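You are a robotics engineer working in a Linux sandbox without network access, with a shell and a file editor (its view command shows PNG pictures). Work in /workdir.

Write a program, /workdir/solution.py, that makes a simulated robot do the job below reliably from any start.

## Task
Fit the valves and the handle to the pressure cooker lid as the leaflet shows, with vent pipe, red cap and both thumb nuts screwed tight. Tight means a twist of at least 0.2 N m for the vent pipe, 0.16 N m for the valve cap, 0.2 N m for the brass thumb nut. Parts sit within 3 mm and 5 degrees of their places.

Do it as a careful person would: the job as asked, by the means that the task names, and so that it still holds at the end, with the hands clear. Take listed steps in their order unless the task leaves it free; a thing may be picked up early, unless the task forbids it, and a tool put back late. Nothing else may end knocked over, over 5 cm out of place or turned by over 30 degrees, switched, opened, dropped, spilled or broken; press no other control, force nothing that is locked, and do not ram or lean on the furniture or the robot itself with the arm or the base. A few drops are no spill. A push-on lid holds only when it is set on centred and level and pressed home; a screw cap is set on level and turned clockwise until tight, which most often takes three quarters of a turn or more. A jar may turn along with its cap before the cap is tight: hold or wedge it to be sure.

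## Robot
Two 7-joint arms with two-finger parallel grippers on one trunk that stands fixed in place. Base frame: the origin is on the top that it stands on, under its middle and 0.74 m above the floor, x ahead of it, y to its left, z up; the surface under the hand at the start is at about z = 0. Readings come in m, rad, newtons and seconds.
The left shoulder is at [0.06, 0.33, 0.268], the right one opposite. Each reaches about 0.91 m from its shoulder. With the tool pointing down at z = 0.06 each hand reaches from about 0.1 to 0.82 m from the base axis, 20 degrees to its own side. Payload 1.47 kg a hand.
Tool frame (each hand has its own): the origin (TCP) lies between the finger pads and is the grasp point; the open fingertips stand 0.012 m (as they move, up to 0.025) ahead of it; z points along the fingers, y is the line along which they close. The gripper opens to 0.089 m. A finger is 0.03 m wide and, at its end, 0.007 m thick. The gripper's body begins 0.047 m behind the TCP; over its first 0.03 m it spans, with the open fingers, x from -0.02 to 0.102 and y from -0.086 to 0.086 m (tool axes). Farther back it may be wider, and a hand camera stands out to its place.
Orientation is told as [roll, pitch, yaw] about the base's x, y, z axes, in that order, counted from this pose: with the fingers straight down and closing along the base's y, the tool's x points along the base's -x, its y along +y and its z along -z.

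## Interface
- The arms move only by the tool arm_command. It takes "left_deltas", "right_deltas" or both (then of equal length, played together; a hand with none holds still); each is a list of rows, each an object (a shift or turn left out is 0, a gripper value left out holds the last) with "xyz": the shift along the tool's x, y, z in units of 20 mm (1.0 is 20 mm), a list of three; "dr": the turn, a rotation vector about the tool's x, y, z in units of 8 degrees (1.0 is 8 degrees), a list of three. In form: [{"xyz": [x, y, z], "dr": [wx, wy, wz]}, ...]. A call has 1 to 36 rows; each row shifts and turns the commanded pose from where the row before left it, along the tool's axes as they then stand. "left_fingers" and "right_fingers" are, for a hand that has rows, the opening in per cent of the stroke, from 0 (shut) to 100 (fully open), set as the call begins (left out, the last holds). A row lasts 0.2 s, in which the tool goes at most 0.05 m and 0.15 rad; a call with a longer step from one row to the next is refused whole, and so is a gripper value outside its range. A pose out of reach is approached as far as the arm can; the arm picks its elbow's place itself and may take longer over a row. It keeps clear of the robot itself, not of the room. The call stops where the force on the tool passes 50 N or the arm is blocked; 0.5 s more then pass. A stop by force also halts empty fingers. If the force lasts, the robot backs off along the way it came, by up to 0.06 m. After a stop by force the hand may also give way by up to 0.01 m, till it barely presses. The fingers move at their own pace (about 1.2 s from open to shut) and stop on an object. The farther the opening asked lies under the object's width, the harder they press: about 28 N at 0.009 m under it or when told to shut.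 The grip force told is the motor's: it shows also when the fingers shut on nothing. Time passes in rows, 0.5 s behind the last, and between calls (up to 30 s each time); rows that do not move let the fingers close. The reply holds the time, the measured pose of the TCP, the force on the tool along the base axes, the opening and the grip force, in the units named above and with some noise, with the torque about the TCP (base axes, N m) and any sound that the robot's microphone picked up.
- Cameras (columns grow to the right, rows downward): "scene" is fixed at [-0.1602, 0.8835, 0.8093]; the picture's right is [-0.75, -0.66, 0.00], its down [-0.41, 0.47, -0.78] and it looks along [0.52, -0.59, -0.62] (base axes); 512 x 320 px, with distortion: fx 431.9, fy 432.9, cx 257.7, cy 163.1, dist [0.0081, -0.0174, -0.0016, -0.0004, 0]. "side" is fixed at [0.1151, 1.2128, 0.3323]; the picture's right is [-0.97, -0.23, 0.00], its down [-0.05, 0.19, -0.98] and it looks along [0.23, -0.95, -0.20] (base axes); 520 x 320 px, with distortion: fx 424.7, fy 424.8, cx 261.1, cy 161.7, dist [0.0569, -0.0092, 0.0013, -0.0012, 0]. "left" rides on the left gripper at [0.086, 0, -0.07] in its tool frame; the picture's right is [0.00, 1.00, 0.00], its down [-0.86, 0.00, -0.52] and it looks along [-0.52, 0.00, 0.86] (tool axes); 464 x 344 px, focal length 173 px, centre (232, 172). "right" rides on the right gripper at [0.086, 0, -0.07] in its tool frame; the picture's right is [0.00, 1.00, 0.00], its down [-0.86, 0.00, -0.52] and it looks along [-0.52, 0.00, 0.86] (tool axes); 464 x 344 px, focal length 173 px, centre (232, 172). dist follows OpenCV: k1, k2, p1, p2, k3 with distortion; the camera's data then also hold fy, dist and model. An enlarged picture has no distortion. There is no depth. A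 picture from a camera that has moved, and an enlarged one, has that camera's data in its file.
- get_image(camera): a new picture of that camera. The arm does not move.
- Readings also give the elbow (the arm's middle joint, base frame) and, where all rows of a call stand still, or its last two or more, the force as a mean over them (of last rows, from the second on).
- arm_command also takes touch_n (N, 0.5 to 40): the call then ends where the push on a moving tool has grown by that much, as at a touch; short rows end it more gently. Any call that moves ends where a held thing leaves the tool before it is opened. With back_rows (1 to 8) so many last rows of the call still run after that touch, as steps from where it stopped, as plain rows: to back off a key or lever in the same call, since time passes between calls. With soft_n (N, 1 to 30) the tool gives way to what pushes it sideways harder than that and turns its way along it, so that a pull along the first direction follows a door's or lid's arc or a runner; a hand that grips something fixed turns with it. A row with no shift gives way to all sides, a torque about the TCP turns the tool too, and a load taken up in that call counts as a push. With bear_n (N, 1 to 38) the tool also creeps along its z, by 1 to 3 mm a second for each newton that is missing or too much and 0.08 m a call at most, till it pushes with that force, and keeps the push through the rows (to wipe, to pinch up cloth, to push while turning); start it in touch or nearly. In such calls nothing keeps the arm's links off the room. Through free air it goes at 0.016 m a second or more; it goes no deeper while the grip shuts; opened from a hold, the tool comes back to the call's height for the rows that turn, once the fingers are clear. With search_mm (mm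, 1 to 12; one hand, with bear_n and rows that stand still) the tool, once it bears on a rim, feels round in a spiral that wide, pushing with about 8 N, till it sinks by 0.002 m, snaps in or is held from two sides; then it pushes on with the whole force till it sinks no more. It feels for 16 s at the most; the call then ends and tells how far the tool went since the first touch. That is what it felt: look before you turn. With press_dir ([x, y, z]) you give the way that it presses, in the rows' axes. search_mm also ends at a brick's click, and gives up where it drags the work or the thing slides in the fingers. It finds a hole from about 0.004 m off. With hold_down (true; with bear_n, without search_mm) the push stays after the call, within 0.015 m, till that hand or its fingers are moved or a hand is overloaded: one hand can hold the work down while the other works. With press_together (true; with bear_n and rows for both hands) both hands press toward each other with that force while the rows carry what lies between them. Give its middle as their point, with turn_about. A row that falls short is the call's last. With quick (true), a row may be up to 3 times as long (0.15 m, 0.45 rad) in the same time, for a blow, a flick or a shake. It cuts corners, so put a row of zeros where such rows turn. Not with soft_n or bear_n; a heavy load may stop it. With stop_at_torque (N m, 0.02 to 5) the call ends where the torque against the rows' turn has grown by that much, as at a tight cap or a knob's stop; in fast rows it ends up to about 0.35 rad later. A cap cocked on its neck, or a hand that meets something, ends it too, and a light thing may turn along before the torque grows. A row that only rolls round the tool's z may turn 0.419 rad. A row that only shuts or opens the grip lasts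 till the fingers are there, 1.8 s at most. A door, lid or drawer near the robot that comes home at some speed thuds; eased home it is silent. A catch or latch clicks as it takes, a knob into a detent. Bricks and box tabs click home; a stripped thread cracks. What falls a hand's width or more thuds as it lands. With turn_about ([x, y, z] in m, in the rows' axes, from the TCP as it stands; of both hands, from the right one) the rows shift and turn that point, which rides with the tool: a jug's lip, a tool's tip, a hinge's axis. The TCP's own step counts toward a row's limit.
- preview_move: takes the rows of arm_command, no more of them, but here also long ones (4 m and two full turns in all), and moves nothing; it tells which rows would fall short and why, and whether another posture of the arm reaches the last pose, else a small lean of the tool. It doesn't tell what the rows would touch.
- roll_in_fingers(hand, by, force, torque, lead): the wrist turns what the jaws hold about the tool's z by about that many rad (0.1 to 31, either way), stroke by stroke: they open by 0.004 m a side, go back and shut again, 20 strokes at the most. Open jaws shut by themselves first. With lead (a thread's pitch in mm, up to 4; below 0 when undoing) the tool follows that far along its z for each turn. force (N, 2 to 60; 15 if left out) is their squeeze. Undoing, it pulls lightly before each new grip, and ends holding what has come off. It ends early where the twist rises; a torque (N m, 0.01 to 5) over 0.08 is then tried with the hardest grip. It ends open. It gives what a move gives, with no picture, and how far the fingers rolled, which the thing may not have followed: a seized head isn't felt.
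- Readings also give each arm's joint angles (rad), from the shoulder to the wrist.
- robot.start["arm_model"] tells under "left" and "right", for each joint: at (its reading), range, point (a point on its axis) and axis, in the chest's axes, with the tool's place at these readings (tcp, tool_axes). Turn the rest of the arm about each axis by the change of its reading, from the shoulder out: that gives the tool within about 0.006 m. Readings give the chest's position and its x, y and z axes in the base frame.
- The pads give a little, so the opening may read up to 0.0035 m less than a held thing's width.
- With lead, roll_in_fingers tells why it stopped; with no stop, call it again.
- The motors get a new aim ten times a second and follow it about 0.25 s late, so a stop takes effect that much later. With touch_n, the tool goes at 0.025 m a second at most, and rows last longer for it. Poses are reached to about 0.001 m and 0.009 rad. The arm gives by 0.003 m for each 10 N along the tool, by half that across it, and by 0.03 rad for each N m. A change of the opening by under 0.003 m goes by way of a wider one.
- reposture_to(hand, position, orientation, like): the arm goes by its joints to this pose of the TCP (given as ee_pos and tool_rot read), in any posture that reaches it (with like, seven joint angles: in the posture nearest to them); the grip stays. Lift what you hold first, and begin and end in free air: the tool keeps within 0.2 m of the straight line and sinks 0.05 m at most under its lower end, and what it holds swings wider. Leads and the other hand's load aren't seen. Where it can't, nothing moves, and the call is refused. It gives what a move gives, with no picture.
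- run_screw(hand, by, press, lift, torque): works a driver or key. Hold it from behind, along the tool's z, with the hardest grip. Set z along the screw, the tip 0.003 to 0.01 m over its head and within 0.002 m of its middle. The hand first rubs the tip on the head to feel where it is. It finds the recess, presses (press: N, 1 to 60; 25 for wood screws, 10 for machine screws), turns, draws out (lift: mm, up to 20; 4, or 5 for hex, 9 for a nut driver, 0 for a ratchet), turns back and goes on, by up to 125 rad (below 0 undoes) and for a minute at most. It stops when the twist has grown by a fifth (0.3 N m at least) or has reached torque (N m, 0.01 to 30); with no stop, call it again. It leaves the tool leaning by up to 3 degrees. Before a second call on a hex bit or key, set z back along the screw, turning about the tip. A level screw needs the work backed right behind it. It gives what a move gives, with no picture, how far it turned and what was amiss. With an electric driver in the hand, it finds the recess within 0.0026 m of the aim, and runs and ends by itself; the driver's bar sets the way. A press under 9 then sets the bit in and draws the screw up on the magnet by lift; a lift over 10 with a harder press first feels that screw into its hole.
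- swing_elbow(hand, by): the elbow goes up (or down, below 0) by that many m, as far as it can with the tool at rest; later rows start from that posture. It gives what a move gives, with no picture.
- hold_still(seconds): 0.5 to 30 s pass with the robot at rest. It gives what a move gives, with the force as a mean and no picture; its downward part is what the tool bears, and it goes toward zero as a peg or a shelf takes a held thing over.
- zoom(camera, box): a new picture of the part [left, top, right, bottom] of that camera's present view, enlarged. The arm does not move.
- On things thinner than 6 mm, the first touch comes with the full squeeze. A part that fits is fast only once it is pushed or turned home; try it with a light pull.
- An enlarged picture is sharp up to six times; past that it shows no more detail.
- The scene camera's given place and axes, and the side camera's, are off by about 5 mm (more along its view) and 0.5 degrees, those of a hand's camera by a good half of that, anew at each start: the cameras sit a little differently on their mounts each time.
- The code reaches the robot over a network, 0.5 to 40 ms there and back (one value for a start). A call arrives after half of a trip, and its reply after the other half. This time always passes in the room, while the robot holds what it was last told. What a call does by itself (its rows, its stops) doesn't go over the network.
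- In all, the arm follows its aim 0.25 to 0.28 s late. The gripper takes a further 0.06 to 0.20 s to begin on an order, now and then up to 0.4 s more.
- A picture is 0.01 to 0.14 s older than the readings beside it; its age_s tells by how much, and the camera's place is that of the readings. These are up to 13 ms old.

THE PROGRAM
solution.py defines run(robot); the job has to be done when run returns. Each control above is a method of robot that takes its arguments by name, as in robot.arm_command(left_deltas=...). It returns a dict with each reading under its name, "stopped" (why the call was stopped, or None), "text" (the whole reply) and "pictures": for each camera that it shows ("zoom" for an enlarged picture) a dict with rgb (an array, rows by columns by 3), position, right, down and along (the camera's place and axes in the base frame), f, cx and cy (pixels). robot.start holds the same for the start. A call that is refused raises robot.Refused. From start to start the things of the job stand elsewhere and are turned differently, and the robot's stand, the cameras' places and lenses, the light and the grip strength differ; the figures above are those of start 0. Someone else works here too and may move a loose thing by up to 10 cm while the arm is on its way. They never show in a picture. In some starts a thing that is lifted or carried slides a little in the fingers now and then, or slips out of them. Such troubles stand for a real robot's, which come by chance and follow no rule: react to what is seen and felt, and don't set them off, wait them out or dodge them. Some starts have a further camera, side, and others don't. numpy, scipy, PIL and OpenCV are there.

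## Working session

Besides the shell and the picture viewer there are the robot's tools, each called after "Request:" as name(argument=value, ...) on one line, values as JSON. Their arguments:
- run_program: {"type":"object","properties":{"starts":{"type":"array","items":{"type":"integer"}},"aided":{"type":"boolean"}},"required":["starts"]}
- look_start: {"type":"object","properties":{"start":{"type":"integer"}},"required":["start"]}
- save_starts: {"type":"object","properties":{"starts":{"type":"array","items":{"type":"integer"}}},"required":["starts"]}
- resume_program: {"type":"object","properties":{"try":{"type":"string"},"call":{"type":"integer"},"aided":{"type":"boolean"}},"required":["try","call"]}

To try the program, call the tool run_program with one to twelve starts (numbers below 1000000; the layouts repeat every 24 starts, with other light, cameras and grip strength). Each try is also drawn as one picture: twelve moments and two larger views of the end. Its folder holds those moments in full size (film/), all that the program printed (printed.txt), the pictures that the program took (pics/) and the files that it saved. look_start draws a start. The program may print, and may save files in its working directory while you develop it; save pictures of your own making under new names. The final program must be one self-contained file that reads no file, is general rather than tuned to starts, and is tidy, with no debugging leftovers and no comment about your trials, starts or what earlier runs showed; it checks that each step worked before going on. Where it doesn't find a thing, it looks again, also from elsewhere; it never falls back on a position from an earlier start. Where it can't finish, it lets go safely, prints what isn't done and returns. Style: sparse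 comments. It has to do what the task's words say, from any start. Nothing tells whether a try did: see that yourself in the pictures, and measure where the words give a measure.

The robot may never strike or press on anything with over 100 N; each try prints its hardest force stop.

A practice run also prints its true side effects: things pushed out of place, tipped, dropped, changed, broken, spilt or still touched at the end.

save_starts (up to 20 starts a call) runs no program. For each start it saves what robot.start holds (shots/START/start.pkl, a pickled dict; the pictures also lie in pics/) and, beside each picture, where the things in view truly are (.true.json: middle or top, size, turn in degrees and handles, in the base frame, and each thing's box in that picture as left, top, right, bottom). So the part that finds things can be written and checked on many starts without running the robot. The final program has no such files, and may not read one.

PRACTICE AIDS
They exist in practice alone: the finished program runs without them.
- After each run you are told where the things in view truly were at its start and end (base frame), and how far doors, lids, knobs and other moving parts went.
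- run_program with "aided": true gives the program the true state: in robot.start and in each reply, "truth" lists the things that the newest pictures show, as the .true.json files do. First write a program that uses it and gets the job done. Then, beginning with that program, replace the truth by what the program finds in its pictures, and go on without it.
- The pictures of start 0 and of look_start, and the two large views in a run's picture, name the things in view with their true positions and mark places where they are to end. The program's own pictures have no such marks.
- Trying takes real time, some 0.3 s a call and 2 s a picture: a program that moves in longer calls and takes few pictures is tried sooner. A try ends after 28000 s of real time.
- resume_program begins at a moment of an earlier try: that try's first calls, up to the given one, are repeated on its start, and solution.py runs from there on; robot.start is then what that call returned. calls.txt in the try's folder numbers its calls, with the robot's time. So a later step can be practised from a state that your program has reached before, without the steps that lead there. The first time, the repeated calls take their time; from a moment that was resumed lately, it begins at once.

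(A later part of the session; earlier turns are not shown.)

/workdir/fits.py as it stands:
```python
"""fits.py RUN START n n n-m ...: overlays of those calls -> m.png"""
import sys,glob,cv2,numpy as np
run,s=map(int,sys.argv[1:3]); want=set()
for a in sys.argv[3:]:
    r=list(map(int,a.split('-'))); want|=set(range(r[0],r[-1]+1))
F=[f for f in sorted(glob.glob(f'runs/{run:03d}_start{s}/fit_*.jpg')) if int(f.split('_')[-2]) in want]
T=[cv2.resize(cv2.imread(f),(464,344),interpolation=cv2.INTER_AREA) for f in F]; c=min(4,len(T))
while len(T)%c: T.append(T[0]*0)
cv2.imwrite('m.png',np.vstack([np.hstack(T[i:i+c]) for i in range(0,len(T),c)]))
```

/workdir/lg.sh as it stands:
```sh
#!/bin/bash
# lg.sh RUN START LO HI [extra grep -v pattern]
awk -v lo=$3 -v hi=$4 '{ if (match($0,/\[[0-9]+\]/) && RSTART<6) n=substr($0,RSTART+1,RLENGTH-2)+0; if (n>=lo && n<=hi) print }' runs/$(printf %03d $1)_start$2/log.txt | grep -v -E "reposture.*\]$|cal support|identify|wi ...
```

```bash
cd /workdir; grep -E "^ +\[(381|382|383|424|425|426|457|458)\]" runs/017_start9/log.txt | cut -c1-520; grep -E "^ +\[(39[0-9]|4[01][0-9])\].*repost" runs/017_start9/log.txt | cut -c1-100;  grep -B1 -A1 -E "truth" runs/017_start9/log.txt | head -0; ls runs/017_start9/film; grep -h "roll_in" runs/017_start5/log.txt runs/017_start9/log.txt | cut -c1-330 | head -12
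```

```text
   [381] t=786 l roll_in_f {'by': 31, 'force': 15, 'torque': 0.3, 'lead': 1.0} p=[ 498.38 -187.33   74.97] w=37.8 F=[-1.3, -0.2, 0.3] M=[0.02, 0.01, -0.03] fingers rolled: 18.675 strokes: 7
   [382] t=846 l roll_in_f {'by': 31, 'force': 15, 'torque': 0.3, 'lead': 1.0} p=[ 498.18 -187.03   73.67] w=37.8 F=[0.1, -0.5, -0.3] M=[0.03, 0.0, 0.02] fingers rolled: 15.708 strokes: 6
   [383] t=882 l roll_in_f {'by': 31, 'force': 15, 'torque': 0.3, 'lead': 1.0} p=[ 497.78 -187.23   72.17] w=37.8 F=[0.6, 0.3, -1.0] M=[0.02, 0.02, 0.0] fingers rolled: 3.979 strokes: 4 stopped: the twist at the wrist rose to the torque asked for
   [424] t=1000 r roll_in_f {'by': 31, 'force': 15, 'torque': 0.3, 'lead': 1.0} p=[383.44 -60.1   77.37] w=37.7 F=[0.4, 0.6, 0.1] M=[-0.03, -0.01, 0.02] fingers rolled: 17.628 strokes: 7
   [425] t=1060 r roll_in_f {'by': 31, 'force': 15, 'torque': 0.3, 'lead': 1.0} p=[369.54 -66.8   74.87] w=86.0 F=[-4.5, 3.1, -2.7] M=[0.05, 0.08, 0.03] fingers rolled: 12.566 strokes: 5
   [426] t=1064 r roll_in_f {'by': 31, 'force': 15, 'torque': 0.3, 'lead': 1.0} p=[373.44 -70.5   83.67] w=0.0 F=[-0.3, 0.0, -0.5] M=[-0.01, -0.01, -0.04] fingers rolled: 0.0 strokes: 0 stopped: the jaws are shut, and hold nothing
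   [457] t=1188 l roll_in_f {'by': -31, 'force': 30, 'lead': -1.0} p=[397.32 -75.03  80.05] w=38.9 F=[0.2, -0.1, -0.4] M=[-0.03, 0.01, 0.02] fingers rolled: -15.882 strokes: 6
   [458] t=1249 l roll_in_f {'by': -31, 'force': 30, 'lead': -1.0} p=[399.52 -70.13  86.95] w=0.0 F=[-0.3, 0.8, 0.8] M=[0.02, -0.01, -0.02] fingers rolled: -6.283 strokes: 3 stopped: the grip shut on nothing
   [391] t=897 l reposture {} p=[497.74  19.91 270.71] w=37.8 F=[0.2, -0.3, 0.5] M=[-0.03, -0.01, -0
   [392] t=898 l reposture {} p=[466.14 222.11 360.21] w=37.8 F=[1.3, 0.3, 0.1] M=[-0.05, 0.0, 0.03]
   [393] t=900 r reposture {} p=[  29.13 -755.41  193.81] w=39.4 F=[-0.1, -0.4, -0.7] M=[0.0, -0.01,
   [394] t=901 r reposture {} p=[ 317.23 -679.01  187.91] w=39.4 F=[0.3, -0.2, -0.2] M=[-0.01, 0.02,
   [395] t=904 r reposture {} p=[ 488.03 -432.21  182.51] w=39.4 F=[-0.7, -0.1, 1.1] M=[-0.01, 0.0, 
   [396] t=906 r reposture {} p=[ 456.83 -125.81  176.61] w=39.4 F=[-0.8, -0.3, -0.1] M=[0.01, 0.0, 
   [397] t=908 r reposture {} p=[230.13  90.59 169.31] w=39.4 F=[-0.1, 0.1, 0.2] M=[0.02, 0.02, 0.0]
   [398] t=910 r reposture {} p=[230.13  90.99  98.81] w=39.4 F=[-0.2, 0.3, -0.1] M=[0.0, -0.04, -0.
   [401] t=913 r reposture {} p=[349.86  21.8   99.02] w=39.4 F=[0.2, 0.0, -0.1] M=[0.02, -0.01, 0.0
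   [404] t=918 r reposture {} p=[320.57 108.39  99.72] w=39.4 F=[-0.1, -0.2, 0.4] M=[0.01, 0.01, -0.
   [416] t=932 r reposture {} p=[385.79 -59.91 119.91] w=24.9 F=[-0.5, -0.6, -0.9] M=[0.0, -0.01, 0.
00_0s.png
01_37s.png
02_75s.png
03_111s.png
04_248s.png
05_400s.png
06_639s.png
07_1000s.png
08_1319s.png
09_1543s.png
10_1841s.png
11_2159s.png
   [180] t=308 r roll_in_f {'by': 31, 'force': 15, 'torque': 0.3, 'lead': 1.5} p=[273.12 127.31  68.15] w=40.3 F=[0.0, 0.5, -0.5] M=[0.0, -0.04, 0.0] fingers rolled: 18.745 strokes: 9 stopped: the twist at the wrist rose to the torque asked for
   [333] t=607 r roll_in_f {'by': 31, 'force': 15, 'torque': 0.3, 'lead': 1.5} p=[351.71 184.47  71.67] w=42.2 F=[0.5, 0.5, 0.1] M=[0.02, -0.01, 0.02] fingers rolled: 18.692 strokes: 8 stopped: the twist at the wrist rose to the torque asked for
   [126] t=207 r roll_in_f {'by': 31, 'force': 15, 'torque': 0.3, 'lead': 1.5} p=[ 408.78 -221.63   70.73] w=41.2 F=[0.3, -0.6, -0.7] M=[0.02, 0.05, -0.02] fingers rolled: 18.326 strokes: 7
   [127] t=248 r roll_in_f {'by': 31, 'force': 15, 'torque': 0.3, 'lead': 1.5} p=[ 407.88 -222.03   69.83] w=40.2 F=[0.3, 0.1, -0.9] M=[0.0, 0.0, -0.01] fingers rolled: 3.176 strokes: 5 stopped: the twist at the wrist rose to the torque asked for
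   [197] t=400 l roll_in_f {'by': 31, 'force': 15, 'torque': 0.3, 'lead': 1.5} p=[ 342.   -146.26   71.95] w=42.0 F=[-0.2, 0.4, 0.1] M=[-0.01, 0.0, 0.02] fingers rolled: 18.85 strokes: 7
   [198] t=421 l roll_in_f {'by': 31, 'force': 15, 'torque': 0.3, 'lead': 1.5} p=[ 342.   -146.06   71.95] w=41.3 F=[0.0, -0.1, 0.3] M=[-0.03, 0.02, -0.01] fingers rolled: 0.017 strokes: 2 stopped: the twist at the wrist rose to the torque asked for
   [381] t=786 l roll_in_f {'by': 31, 'force': 15, 'torque': 0.3, 'lead': 1.0} p=[ 498.38 -187.33   74.97] w=37.8 F=[-1.3, -0.2, 0.3] M=[0.02, 0.01, -0.03] fingers rolled: 18.675 strokes: 7
   [382] t=846 l roll_in_f {'by': 31, 'force': 15, 'torque': 0.3, 'lead': 1.0} p=[ 498.18 -187.03   73.67] w=37.8 F=[0.1, -0.5, -0.3] M=[0.03, 0.0, 0.02] fingers rolled: 15.708 strokes: 6
   [383] t=882 l roll_in_f {'by': 31, 'force': 15, 'torque': 0.3, 'lead': 1.0} p=[ 497.78 -187.23   72.17] w=37.8 F=[0.6, 0.3, -1.0] M=[0.02, 0.02, 0.0] fingers rolled: 3.979 strokes: 4 stopped: the twist at the wrist rose to the torque asked for
   [424] t=1000 r roll_in_f {'by': 31, 'force': 15, 'torque': 0.3, 'lead': 1.0} p=[383.44 -60.1   77.37] w=37.7 F=[0.4, 0.6, 0.1] M=[-0.03, -0.01, 0.02] fingers rolled: 17.628 strokes: 7
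   [425] t=1060 r roll_in_f {'by': 31, 'force': 15, 'torque': 0.3, 'lead': 1.0} p=[369.54 -66.8   74.87] w=86.0 F=[-4.5, 3.1, -2.7] M=[0.05, 0.08, 0.03] fingers rolled: 12.566 strokes: 5
   [426] t=1064 r roll_in_f {'by': 31, 'force': 15, 'torque': 0.3, 'lead': 1.0} p=[373.44 -70.5   83.67] w=0.0 F=[-0.3, 0.0, -0.5] M=[-0.01, -0.01, -0.04] fingers rolled: 0.0 strokes: 0 stopped: the jaws are shut, and hold nothing
```

View /workdir/runs/017_start9/film.png

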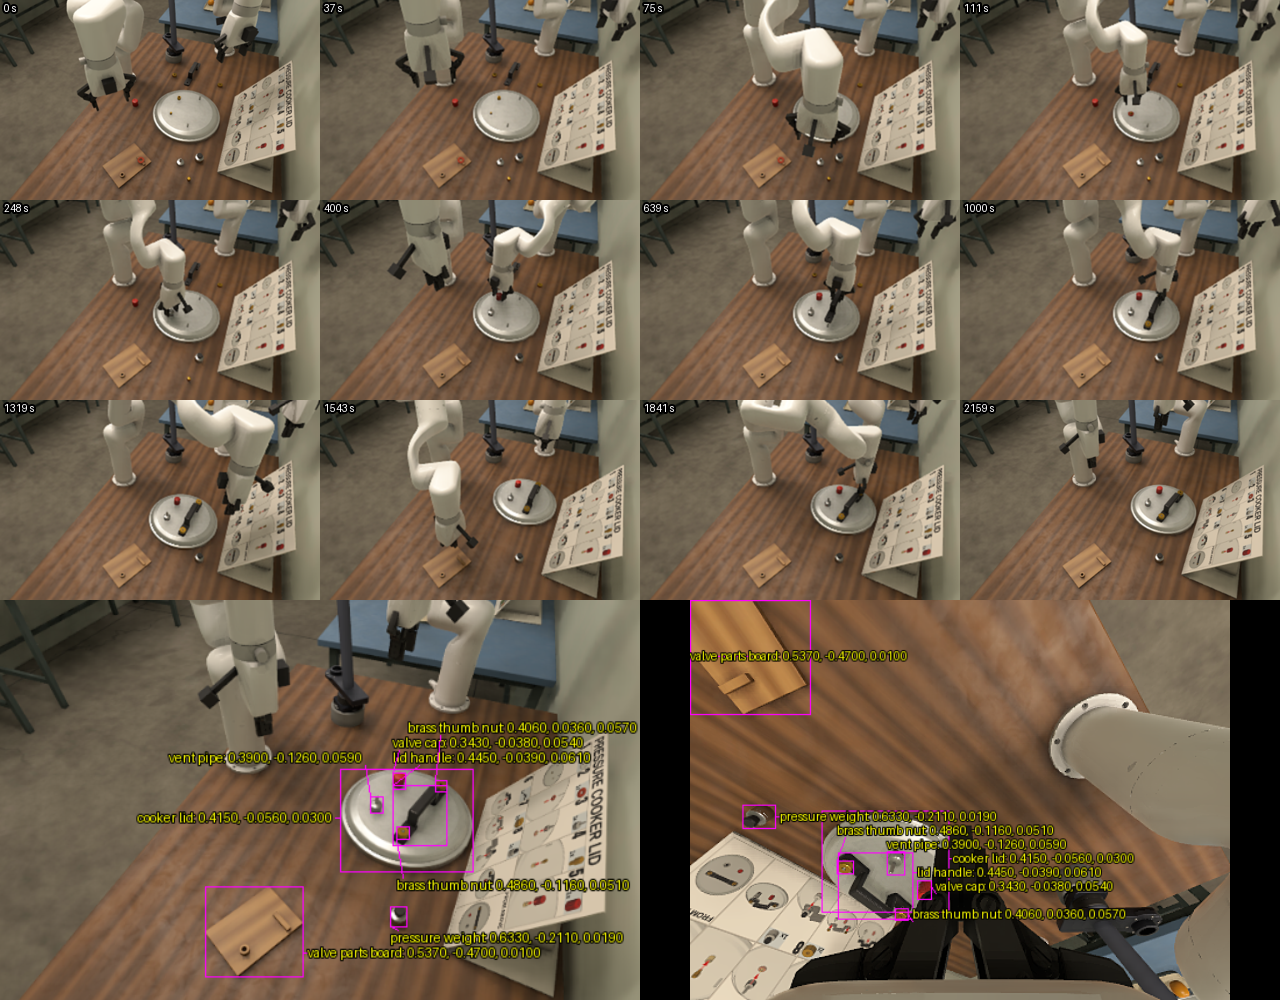

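```bash
cd /workdir; W=140 ./lg.sh 17 9 64 205 "examine $|inspect $|load sup" | grep -E "truth|examine|take|inspect|above|STOP|====" | cut -c1-130 | awk '{k=$0} !/truth/ || NR%1==0' | head -90
```

```text
 [64] ===== step=washer real=112
 [70] examine washer merit=1.29 d=[3.64 0.6 0. ] axis=[ 0. -0. 1.] views=2
 [75] take washer support=0.96 d=[ 0.32 -0.14 0. ] p=[ 550.96 -418.66 17.9 ]
 truth {'e washer': ([552, -417, 87], 0)}
 truth {'e washer': ([406, -223, 79], 0)}
 truth {'e washer': ([409, -222, 52], 1)}
 [85] above part=[-0.24 -0.06 13.84]
 truth {'e washer': ([408, -222, 39], 0)}
 [86] t=103 r {'touch_n': 3} p=[ 407.98 -222.45 61.3 ] w=25.9 F=[-0.4, 0.4, 0.5] STOP8 touch
 truth {'e washer': ([408, -222, 38], 0)}
 [96] inspect merit=1.03 p=[-0.47 0.29 -0.85] tilt=0.46 other=0.4
 [96] ===== step=vent pipe real=161
 [102] examine vent pipe merit=1.21 d=[-0.06 -0.04 0. ] axis=[-0. 0. 1.] views=2
 [107] take vent pipe support=0.78 d=[ 0.39 -0.04 -0. ] p=[ 617.16 -284.42 19.65]
 truth {'ent pipe': ([617, -285, 20], 0)}
 truth {'ent pipe': ([616, -284, 90], 0)}
 truth {'ent pipe': ([408, -223, 96], 0)}
 truth {'ent pipe': ([409, -223, 70], 0)}
 truth {'ent pipe': ([407, -222, 69], 0)}
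 truth {'ent pipe': ([409, -221, 69], 0)}
 truth {'ent pipe': ([408, -222, 69], 0)}
 truth {'ent pipe': ([408, -221, 69], 0)}
 [122] above part=[ 0.85 0.09 13. ]
 truth {'e washer': ([409, -222, 38], 0), 'ent pipe': ([408, -222, 64], 0)}
 [123] t=142 r {'touch_n': 3} p=[ 408.25 -222.3 72.55] w=26.4 F=[-0.2, 0.2, -1.8] STOP5 touch
 truth {'ent pipe': ([408, -222, 60], 0)}
 truth {'e washer': ([408, -222, 38], 0), 'ent pipe': ([408, -222, 59], 0)}
 [134] inspect merit=0.92 p=[1.03 0.52 3.99] tilt=0.13 other=0.58
 [134] ===== step=plunger real=373
 [140] examine plunger merit=1.21 d=[ 0.36 0.27 -0. ] axis=[-0. -0. 1.] views=2
 [145] take plunger support=0.84 d=[-0.02 0.03 0. ] p=[ 688.6 -288.15 11.45]
 truth {' plunger': ([687, -288, 81], 0)}
 truth {' plunger': ([533, -173, 114], 0)}
 truth {' plunger': ([343, -146, 91], 0)}
 truth {' plunger': ([344, -146, 91], 0)}
 truth {' plunger': ([342, -147, 64], 0)}
 truth {' plunger': ([341, -146, 64], 0)}
 [158] above part=[ 0.42 0.24 16.02]
 truth {' plunger': ([341, -146, 50], 0)}
 [159] t=288 r {'touch_n': 3} p=[ 341.32 -146.86 76.84] w=13.0 F=[-0.3, -0.9, 0.7] STOP9 touch
 [169] inspect merit=0.81 p=[-0.65 0.02 2.04] tilt=3.21 other=0.58
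 [169] ===== step=cap real=437
 [178] examine cap merit=1.2 d=[ 0.7 0.41 -0. ] axis=[0. 0. 1.] views=2
 [183] take cap support=0.88 d=[-0.31 0.18 -0. ] p=[ 260.65 -337.56 15.5 ]
 truth {'alve cap': ([261, -338, 16], 0)}
 truth {'alve cap': ([261, -339, 87], 0)}
 truth {'alve cap': ([342, -148, 107], 0)}
 truth {'alve cap': ([343, -148, 107], 0)}
 truth {'alve cap': ([342, -147, 79], 0)}
 [193] above part=[-0.24 0.43 26.46]
 truth {'alve cap': ([342, -146, 58], 0)}
 [194] t=335 l {'touch_n': 3} p=[ 341.77 -145.72 76. ] w=27.6 F=[1.0, 0.5, 0.8] STOP12 touch
 truth {'alve cap': ([342, -146, 54], 0)}
 [205] inspect merit=0.91 p=[-0.99 -0.05 2.3 ] tilt=1.11 other=0.51
 [205] ===== step=handle real=623
```

```bash
cd /workdir; cat build.py; cat t2.py; sed -n 1,200p src/b_shapes.py
```

```text
"""build.py [final] [extra files]: concatenates src/*.py (+ dev hooks unless final) into solution.py"""
import glob,sys,re
final='final' in sys.argv
text=''.join(open(f).read() for f in sorted(glob.glob('/workdir/src/*.py')))
if final:
    text='\n'.join(l for l in text.split('\n') if not re.match(r'\s*(note|trace)\(',l))
else:
    text+=open('/workdir/hooks.py').read()
    for f in sys.argv[1:]: text+=open('/workdir/'+f).read()
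compile(text,'solution.py','exec')
open('/workdir/solution.py','w').write(text)
print(len(text.split('\n')),'lines')
exec(open('/workdir/dev.py').read())
def mk(s):
    room,arms=setup(s); job=Job.__new__(Job); job.room,job.arms=room,arms; job.scout=Scout(room,arms)
    for a in arms: a.calibrated=True
    for th in room.loose:
        if th.kind in('board','washer'): continue
        th.pose=squared(th.kind,th.pose); th.pose.p[2]-=min(0,th.pose.p[2]+th.shape.lowest(th.pose.R))
    return job,room,arms
if __name__=='__main__':
  for s,k,n in (0,5,0),(3,6,1),(5,1,0),(5,3,0),(16,6,1),(17,2,0),(19,1,0),(19,5,0),(22,3,0),(22,5,0),(23,5,0):
    job,room,arms=mk(s); step=STEPS[k]
    th=[t for t in room.loose if t.kind==step.kind][n]
    for st in STEPS[:k]: room.on_lid[st.name]=(SHAPES[st.kind],Pose([*st.spot,LID.height+st.rise]))
    print(s,step.name,th.middle,'stance',stance(th.pose),'site',job.site(step).p,'spots',len(room.free_spots(th.middle,th.shape.reach,[th])))
    for a in arms:
        for r in (True,False)[not stance(th.pose):]:
            for sl in slants_for(th.pose,r):
                opts=list(holds(th,room.level(th.middle),[sl]))
                hand=[a.room_for_hand(p[1],opening(th.kind),[th]) for c,p in opts]
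                c=job.hold_course(a,th,[sl])
                print('   ',a.side,sl,'opts',len(opts),'hand',np.round(max(hand,default=-1)*1000,1),'course',c and round(c.cost,1),end=';')
        d=job.site_course(a,step,Thing(th.kind,Pose([0,0,0.03],TOOL_DOWN)))
        print(' site',d and round(d.cost,1))

# ---------------------------------------------------------------- shapes (sizes in mm)

def circle(r, z, x=0.0, y=0.0, count=48):
    a = np.linspace(0, 2 * np.pi, count, endpoint=False)
    return (np.c_[x + r * np.cos(a), y + r * np.sin(a), np.full(count, z)],
            np.c_[-np.sin(a), np.cos(a), np.zeros(count)])


def line(a, b, spacing):
    count = max(2, int(np.linalg.norm(b - a) / spacing))
    t = (np.arange(count)[:, None] + 0.5) / count
    return a + t * (b - a), np.tile(unit(b - a), (count, 1))


def gap_of(excess):
    """Signed distance to a solid from how far a point lies beyond each of its faces."""
    return np.linalg.norm(np.maximum(excess, 0), axis=-1) + np.minimum(excess.max(-1), 0)


class Shape:
    def contour(self, eye):
        """Points and tangents of the edges that show from eye."""
        P, T = (np.vstack(x) for x in zip(*self.edges(eye)))
        steps = np.geomspace(0.5 * MM, 2 * self.reach, 24)[:, None, None]
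        shown = ~self.inside(P + steps * unit(eye - P)).any(0)
        return P[shown], T[shown]

    def inside(self, P):
        return self.distance(P) < -0.1 * MM


class Round(Shape):
    """A turned part: (radius, height) from foot to top, which of these show as rims, and its bores."""

    def __init__(self, profile, rims, bores=()):
        self.profile = np.array(profile, float) * MM
        self.rims = [self.profile[i] for i in rims]
        self.bores = [np.array(b) * MM for b in bores]
        self.radius, self.height = self.profile.max(0)
        self.middle = UP * self.height / 2
        self.reach = np.hypot(self.radius, self.height / 2)
        self.corners = np.vstack([circle(r, z, count=12)[0] for r, z in self.profile])
        self.walls = [(a, b) for a, b in zip(self.profile, self.profile[1:]) if b[1] > a[1]]
        self.pieces = [np.vstack([circle(*a)[0], circle(*b)[0]]) for a, b in self.walls]

    def inside(self, P):
        r = np.interp(P[..., 2], self.profile[:, 1], self.profile[:, 0])
        return (np.abs(P[..., 2] - self.height / 2) < self.height / 2 - 0.1 * MM) & (
            np.hypot(P[..., 0], P[..., 1]) < r - 0.1 * MM)

    def distance(self, P):
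        r, z = np.hypot(P[..., 0], P[..., 1]), P[..., 2]
        return np.min([gap_of(np.stack([r - max(a[0], b[0]), a[1] - z, z - b[1]], -1))
                       for a, b in self.walls], axis=0)

    def edges(self, eye):
        spacing = self.radius / 8
        rims = self.rims + [(r, z) for r, z in self.bores if (eye[2] > z) == (z > 0)]
        out = [circle(r, z, count=max(10, int(2 * np.pi * r / spacing))) for r, z in rims]
        for (r0, z0), (r1, z1) in self.walls:
            c = (r0 + (r1 - r0) / (z1 - z0) * (eye[2] - z0)) / (np.hypot(*eye[:2]) + 1e-9)
            if z1 - z0 > 3.5 * MM and abs(c) < 1:
                for a in heading(eye) + np.arccos(c) * np.array([-1, 1]):
                    d = np.array([np.cos(a), np.sin(a), 0])
                    out.append(line(r0 * d + z0 * UP, r1 * d + z1 * UP, spacing))
        return out

    def lowest(self, R):
        return (self.profile[:, 1] * R[2, 2] - self.profile[:, 0] * np.hypot(*R[2, :2])).min()


class Blocks(Shape):
    """A part made of boxes (x0, x1, y0, y1, z0, z1, rounding of the corners) and its holes (r, z, x, y)."""

    def __init__(self, boxes, holes=()):
        boxes = np.array(boxes, float) * MM
        self.low, self.high, self.rounding = boxes[:, 0:6:2], boxes[:, 1:6:2], boxes[:, 6]
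        self.holes = [np.array(h) * MM for h in holes]
        self.middle = (self.low.min(0) + self.high.max(0)) / 2
        self.height = self.high[:, 2].max()
        self.reach = np.linalg.norm(self.high.max(0) - self.middle)
        self.corners = np.array([np.where([i & 1, i & 2, i & 4], b, a)
                                 for a, b in zip(self.low, self.high) for i in range(8)])
        self.pieces = self.corners.reshape(-1, 8, 3)

    def distance(self, P):
        P = P[..., None, :]
        return gap_of(np.maximum(self.low - P, P - self.high)).min(-1)

    def edges(self, eye):
        out = [circle(*hole, count=20) for hole in self.holes if (eye[2] > hole[1]) == (hole[1] > 0)]
        for low, high, rounding in zip(self.low, self.high, self.rounding):
            for k, i, j in (0, 1, 2), (1, 2, 0), (2, 0, 1):
                for si, sj in (0, 0), (0, 1), (1, 0), (1, 1):
                    a, b = low.copy(), high.copy()
                    a[i] = b[i] = (low, high)[si][i]
                    a[j] = b[j] = (low, high)[sj][j]
                    a[k], b[k] = a[k] + rounding, b[k] - rounding
                    outline = ((eye[i] > a[i]) == si) != ((eye[j] > a[j]) == sj)
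                    if outline and b[k] - a[k] > 5 * MM:
                        P, T = line(a, b, self.reach / 35)
                        alone = (gap_of(np.maximum(self.low - P[:, None], P[:, None] - self.high)) < 1e-4).sum(1) < 2
                        out.append((P[alone], T[alone]))
        return out

    def lowest(self, R):
        return (self.corners @ R[2]).min()


class Easel(Shape):
    """A sheet that leans back on its stand."""

    def __init__(self, half_width, half_depth, top):
        self.sheet = np.array([[-half_width, -half_depth, 0], [half_width, -half_depth, 0],
                               [half_width, *top], [-half_width, *top]]) * MM
        self.pieces = [np.vstack([self.sheet, self.sheet[:2] * [1, -1, 1]])]
        self.middle = self.sheet.mean(0)
        self.reach = np.linalg.norm(self.sheet[0] - self.middle)
        self.normal = unit(np.cross(self.sheet[1] - self.sheet[0], self.sheet[3] - self.sheet[0]))

    def distance(self, P):
        return np.max([np.abs(P[..., 0]) - self.sheet[1, 0], (P - self.middle) @ self.normal,
                       P[..., 1] + self.sheet[0, 1], P[..., 2] - self.sheet[2, 2]], axis=0)

    def edges(self, eye):
        return [line(a, b, 6 * MM) for a, b in zip(self.sheet, np.roll(self.sheet, 1, 0))]


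class Assembly(Shape):
    """Shapes at their poses; only those in drawn count for the edges."""

    def __init__(self, members, drawn=None):
        self.members, self.drawn = members, drawn or members
        self.middle = np.mean([pose(shape.middle) for shape, pose in self.drawn], axis=0)
        self.reach = max(np.linalg.norm(pose(shape.middle) - self.middle) + shape.reach for shape, pose in members)

    def inside(self, P):
        return np.any([shape.inside(pose.inverse()(P)) for shape, pose in self.members], axis=0)

    def edges(self, eye):
        return [(pose(P), T @ pose.R.T) for shape, pose in self.drawn for P, T in shape.edges(pose.inverse()(eye))]


SHAPES = {
    "washer": Round([(12.9, 0), (12.9, 0.6), (12.9, 3.8)], [1, 2], [(5.3, 3.8), (5.3, 0)]),
    "vent pipe": Round([(13.3, 0), (13.3, 14), (3.55, 14.6), (3.55, 35.2), (1.8, 39.3)], [0, 1, 2, 4], [(5, 0)]),
    "plunger": Round([(3.9, 0), (3.9, 11.4), (6.4, 11.4), (6.4, 21.2), (5.2, 22.9)], [0, 2, 3, 4]),
    "cap": Round([(13.7, 0), (13.7, 26.2), (13.2, 29.4), (5, 31)], [0, 1, 2], [(8.5, 0)]),
    "handle": Blocks([(41, 104, -15, 15, 0, 6, 7), (-104, -41, -15, 15, 0, 6, 7),
                      (41, 50, -11, 11, 6, 39, 2), (-50, -41, -11, 11, 6, 39, 2),
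                      (-50, 50, -11.2, 11.2, 39, 49.2, 4)],
                     [(4, z, x, 0) for x in (-85.5, 85.5) for z in (0, 6)]),
    "nut": Round([(12.6, 0), (12.6, 2), (12.6, 14.9)], [1, 2], [(3.9, 14.9), (3.9, 0)]),
    "weight": Round([(15.9, 0), (15.9, 19), (15.7, 21.4), (7.3, 21.4), (10.7, 34), (8.9, 37.3)],
                    [0, 2, 3, 4, 5], [(4, 0)]),
}
LID = Round([(152, 0), (152, 13), (142, 14), (142, 22), (120, 36.5)], [1])
STUB = Round([(4.85, 0), (4.85, 0.8), (4.85, 8.2), (3.9, 8.2), (3.9, 10.9)], [1, 2, 4])
SEAT = Round([(8, 0), (8, 0.4), (7.8, 13.1)], [1, 2], [(4.5, 13.1)])
STUD = Round([(3, 0), (3, 22), (2, 23.5)], [2])
ON_LID = {name: (shape, Pose([x * MM, y * MM, LID.height])) for name, shape, x, y in [
    ("stub", STUB, -50, 55), ("seat", SEAT, 50, 55), ("stud 1", STUD, -85.5, -35), ("stud 2", STUD, 85.5, -35)]}
BOARD = Blocks([(-75, 75, -55, 55, 0, 8, 1), (-49.5, -40.5, 6, 50, 8, 16, 1), (37, 53, 20, 36, 8, 20, 8)])
LEAFLET = Easel(210, 97, (50, 265))
WASHER_ON_BOARD = np.array([-45, 28, 16]) * MM


# marks: what is looked at to aim. Heights of the part's foot above the lid: where it meets its fitting, where it has
# entered, where it sits before any screwing, and where it ends.
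Step = namedtuple("Step", "name kind marks spot meets enters sits rise pitch")
STEPS = [Step(name, kind, marks, np.array(spot) * MM, *np.array(heights) * MM, pitch)
         for name, kind, marks, spot, heights, pitch in [
    ("washer", "washer", ["stub"], (-50, 55), (10.9, 6.5, 1.5, 0), 0),
    ("vent pipe", "vent pipe", ["washer"], (-50, 55), (10.9, 9.3, 7.5, 3), 1.5),
    ("plunger", "plunger", ["seat"], (50, 55), (13.1, 9, 1.6, 1.6), 0),
    ("cap", "cap", ["seat"], (50, 55), (24.5, 10, 6, 1), 1.5),
    ("handle", "handle", ["vent pipe", "cap"], (0, -35), (23.5, 12, 0, 0), 0),
    ("first thumb nut", "nut", ["stud 1"], (-85.5, -35), (23.5, 18, 13, 6.7), 1.0),
    ("second thumb nut", "nut", ["stud 2"], (85.5, -35), (23.5, 18, 13, 6.7), 1.0),
    ("weight", "weight", ["vent pipe"], (-50, 55), (42.3, 34, 25.3, 25.3), 0)]]
TWIST = 0.3
```

```bash
cd /workdir; cat src/a_geom.py | sed -n 1,90p; cat dev.py; python3 fits.py 17 9 224 230 245 327
```

```text
"""Fits washer, vent pipe, plunger, cap, handle, thumb nuts and weight to the pressure cooker lid."""
from collections import Counter, namedtuple
from functools import cache
from itertools import product

import cv2
import numpy as np
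from scipy.optimize import least_squares
from scipy.spatial.distance import cdist
from scipy.spatial.transform import Rotation

MM = 0.001
UP = np.array([0.0, 0.0, 1.0])
TOOL_DOWN = np.diag([-1.0, 1.0, -1.0])


class Failed(Exception):
    """A step did not work."""


def unit(v):
    return v / np.maximum(np.linalg.norm(v, axis=-1, keepdims=True), 1e-12)


def wrap(angle):
    return (angle + np.pi) % (2 * np.pi) - np.pi


def turn(vector):
    return cv2.Rodrigues(np.array(vector, float))[0]


def turn_of(matrix):
    return Rotation.from_matrix(matrix).as_rotvec()


def about_z(angle):
    return turn([0, 0, angle])


def about_y(angle):
    return turn([0, angle, 0])


def heading(v):
    return np.arctan2(v[1], v[0])


def angle_between(a, b):
    return np.arccos(np.clip(unit(a) @ unit(b), -1, 1))


class Pose:
    def __init__(self, p=(0, 0, 0), R=np.eye(3)):
        self.p, self.R = np.array(p, float), np.array(R, float)

    def __matmul__(self, other):
        return Pose(self(other.p), self.R @ other.R)

    def __call__(self, points):
        return np.asarray(points) @ self.R.T + self.p

    def inverse(self):
        return Pose(-self.R.T @ self.p, self.R.T)

    def shifted(self, by):
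        return Pose(self.p + by, self.R)

    @property
    def axis(self):
        return self.R[:, 2]


def aligning(a, b):
    """The shortest turn that takes direction a to direction b."""
    return turn(unit(np.cross(a, b)) * angle_between(a, b))


def tool_pose(p, yaw):
    return Pose(p, about_z(yaw) @ TOOL_DOWN)


def yaw_of(tool):
    return heading(tool.R[:, 1]) - np.pi / 2

import glob,pickle,json,time,sys,os
for f in sorted(glob.glob('/workdir/src/*.py')): exec(compile(open(f).read(),f,'exec'))
def note(*a,**k): pass
def trace(*a,**k): pass
np.set_printoptions(suppress=True, precision=3, linewidth=170)
def truth(s): return json.load(open(f'/workdir/shots/{s}/pics/000_scene.true.json'))['things']
def start(s): return pickle.load(open(f'/workdir/shots/{s}/start.pkl','rb'))
def dots(im,uv,c=(0,255,255),k=1,r=12):
    for u in uv:
        if np.abs(u).max()<3000: cv2.circle(im,tuple((((u+0.5)*k-0.5)*16).round().astype(int)),r,c,-1,cv2.LINE_AA,4)
def sheet(tiles,cols,name='m.png',scale=1):
    h=max(t.shape[0] for t in tiles); w=max(t.shape[1] for t in tiles); M=np.zeros((h*((len(tiles)+cols-1)//cols),w*cols,3),np.uint8)
    for k,t in enumerate(tiles):
        if t.ndim==2: t=np.dstack([t]*3)
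        M[k//cols*h:k//cols*h+t.shape[0],k%cols*w:k%cols*w+t.shape[1]]=t
    if scale!=1: M=cv2.resize(M,None,fx=scale,fy=scale,interpolation=cv2.INTER_AREA)
    cv2.imwrite('/workdir/'+name,M[...,::-1])
KINDS={'fibre washer':'washer','pressure weight':'weight','valve plunger':'plunger','lid handle':'handle','vent pipe':'vent pipe','valve cap':'cap','brass thumb nut':'nut','valve parts board':'board'}
def true_things(tr):
    out=[]
    for t in tr:
        if t['name'] in KINDS:
            k=KINDS[t['name']]; R=about_z(np.radians(t['yaw']))@about_y(np.radians(t['tilt']))
            th=Thing(k,Pose([0,0,0],R)); th.pose=Pose(np.array(t['centre'])-R@th.shape.middle,R)
            th.pose.p[2]=t['foot_top_z'][0]-th.shape.lowest(R)
            out.append(th)
    return out
def setup(s):
    st=start(s); room=Room(); rd=dict(st)
    arms=[Arm(None,h,room,rd) for h in ('left','right')]; arms[0].other,arms[1].other=arms[1],arms[0]
    for cam in ('scene','left','right'): room.map.add(View(st['pictures'][cam]))
    room.views=[a.view_of(st['pictures'][a.side]) for a in arms]
    room.read_map()
    T={t['name']:t for t in truth(s)}
    room.lid=Pose([*T['cooker lid']['centre'][:2],0],about_z(np.radians(T['cooker lid']['yaw'])))
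    room.loose=true_things(truth(s))
    return room,arms
def pic(run,n):
    d=glob.glob(f'/workdir/runs/{run:03d}_*')[0]; calls=[int(l.split()[0]) for l in open(d+'/calls.txt') if l.split()[-1] in('zoom','get_image')]
    f=sorted([x for x in glob.glob(f'{d}/pics/*.png') if '/000_' not in x],key=lambda x:int(os.path.basename(x).split('_')[0]))[calls.index(n)]
    p=json.load(open(f[:-4]+'.json')); p={k:(np.array(v) if isinstance(v,list) else v) for k,v in p.items()}
    p['rgb']=cv2.imread(f)[...,::-1].copy(); return p
def views(run,s):
    d=pickle.load(open(f'/workdir/runs/{run:03d}_start{s}/data.pkl','rb')); out=[]
    for e in d['views']:
        R=e['pose'][1]
        v=View(dict(rgb=e['rgb'],f=e['f'][0],cx=e['centre'][0]+.5,cy=e['centre'][1]+.5,right=R[:,0],down=R[:,1],along=R[:,2],position=e['pose'][0]))
        v.blind,v.wood,v.grey,v.tag,v.spot=e['blind'],e['wood'],e['grey'],e['tag'],e.get('spot'); out.append(v)
    return out,Pose(*d['lid'])

class Fake:
    class Refused(Exception): pass
    def __init__(s,arms): s.arms={a.side:a for a in arms}; s.n=0; s.len=0
    def reposture_to(s,hand,position,orientation,like):
        s.n+=1; s.len+=np.abs(np.array(like)-s.arms[hand].q).max()
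        return {hand+'_joint angles':like,hand+'_ee_pos':np.array(position),hand+'_tool_rot':orientation,'stopped':None}
def fake(s):
    room,arms=setup(s); f=Fake(arms)
    for a in arms: a.robot=f; a.bias=np.zeros(3)
    return room,arms,f
```

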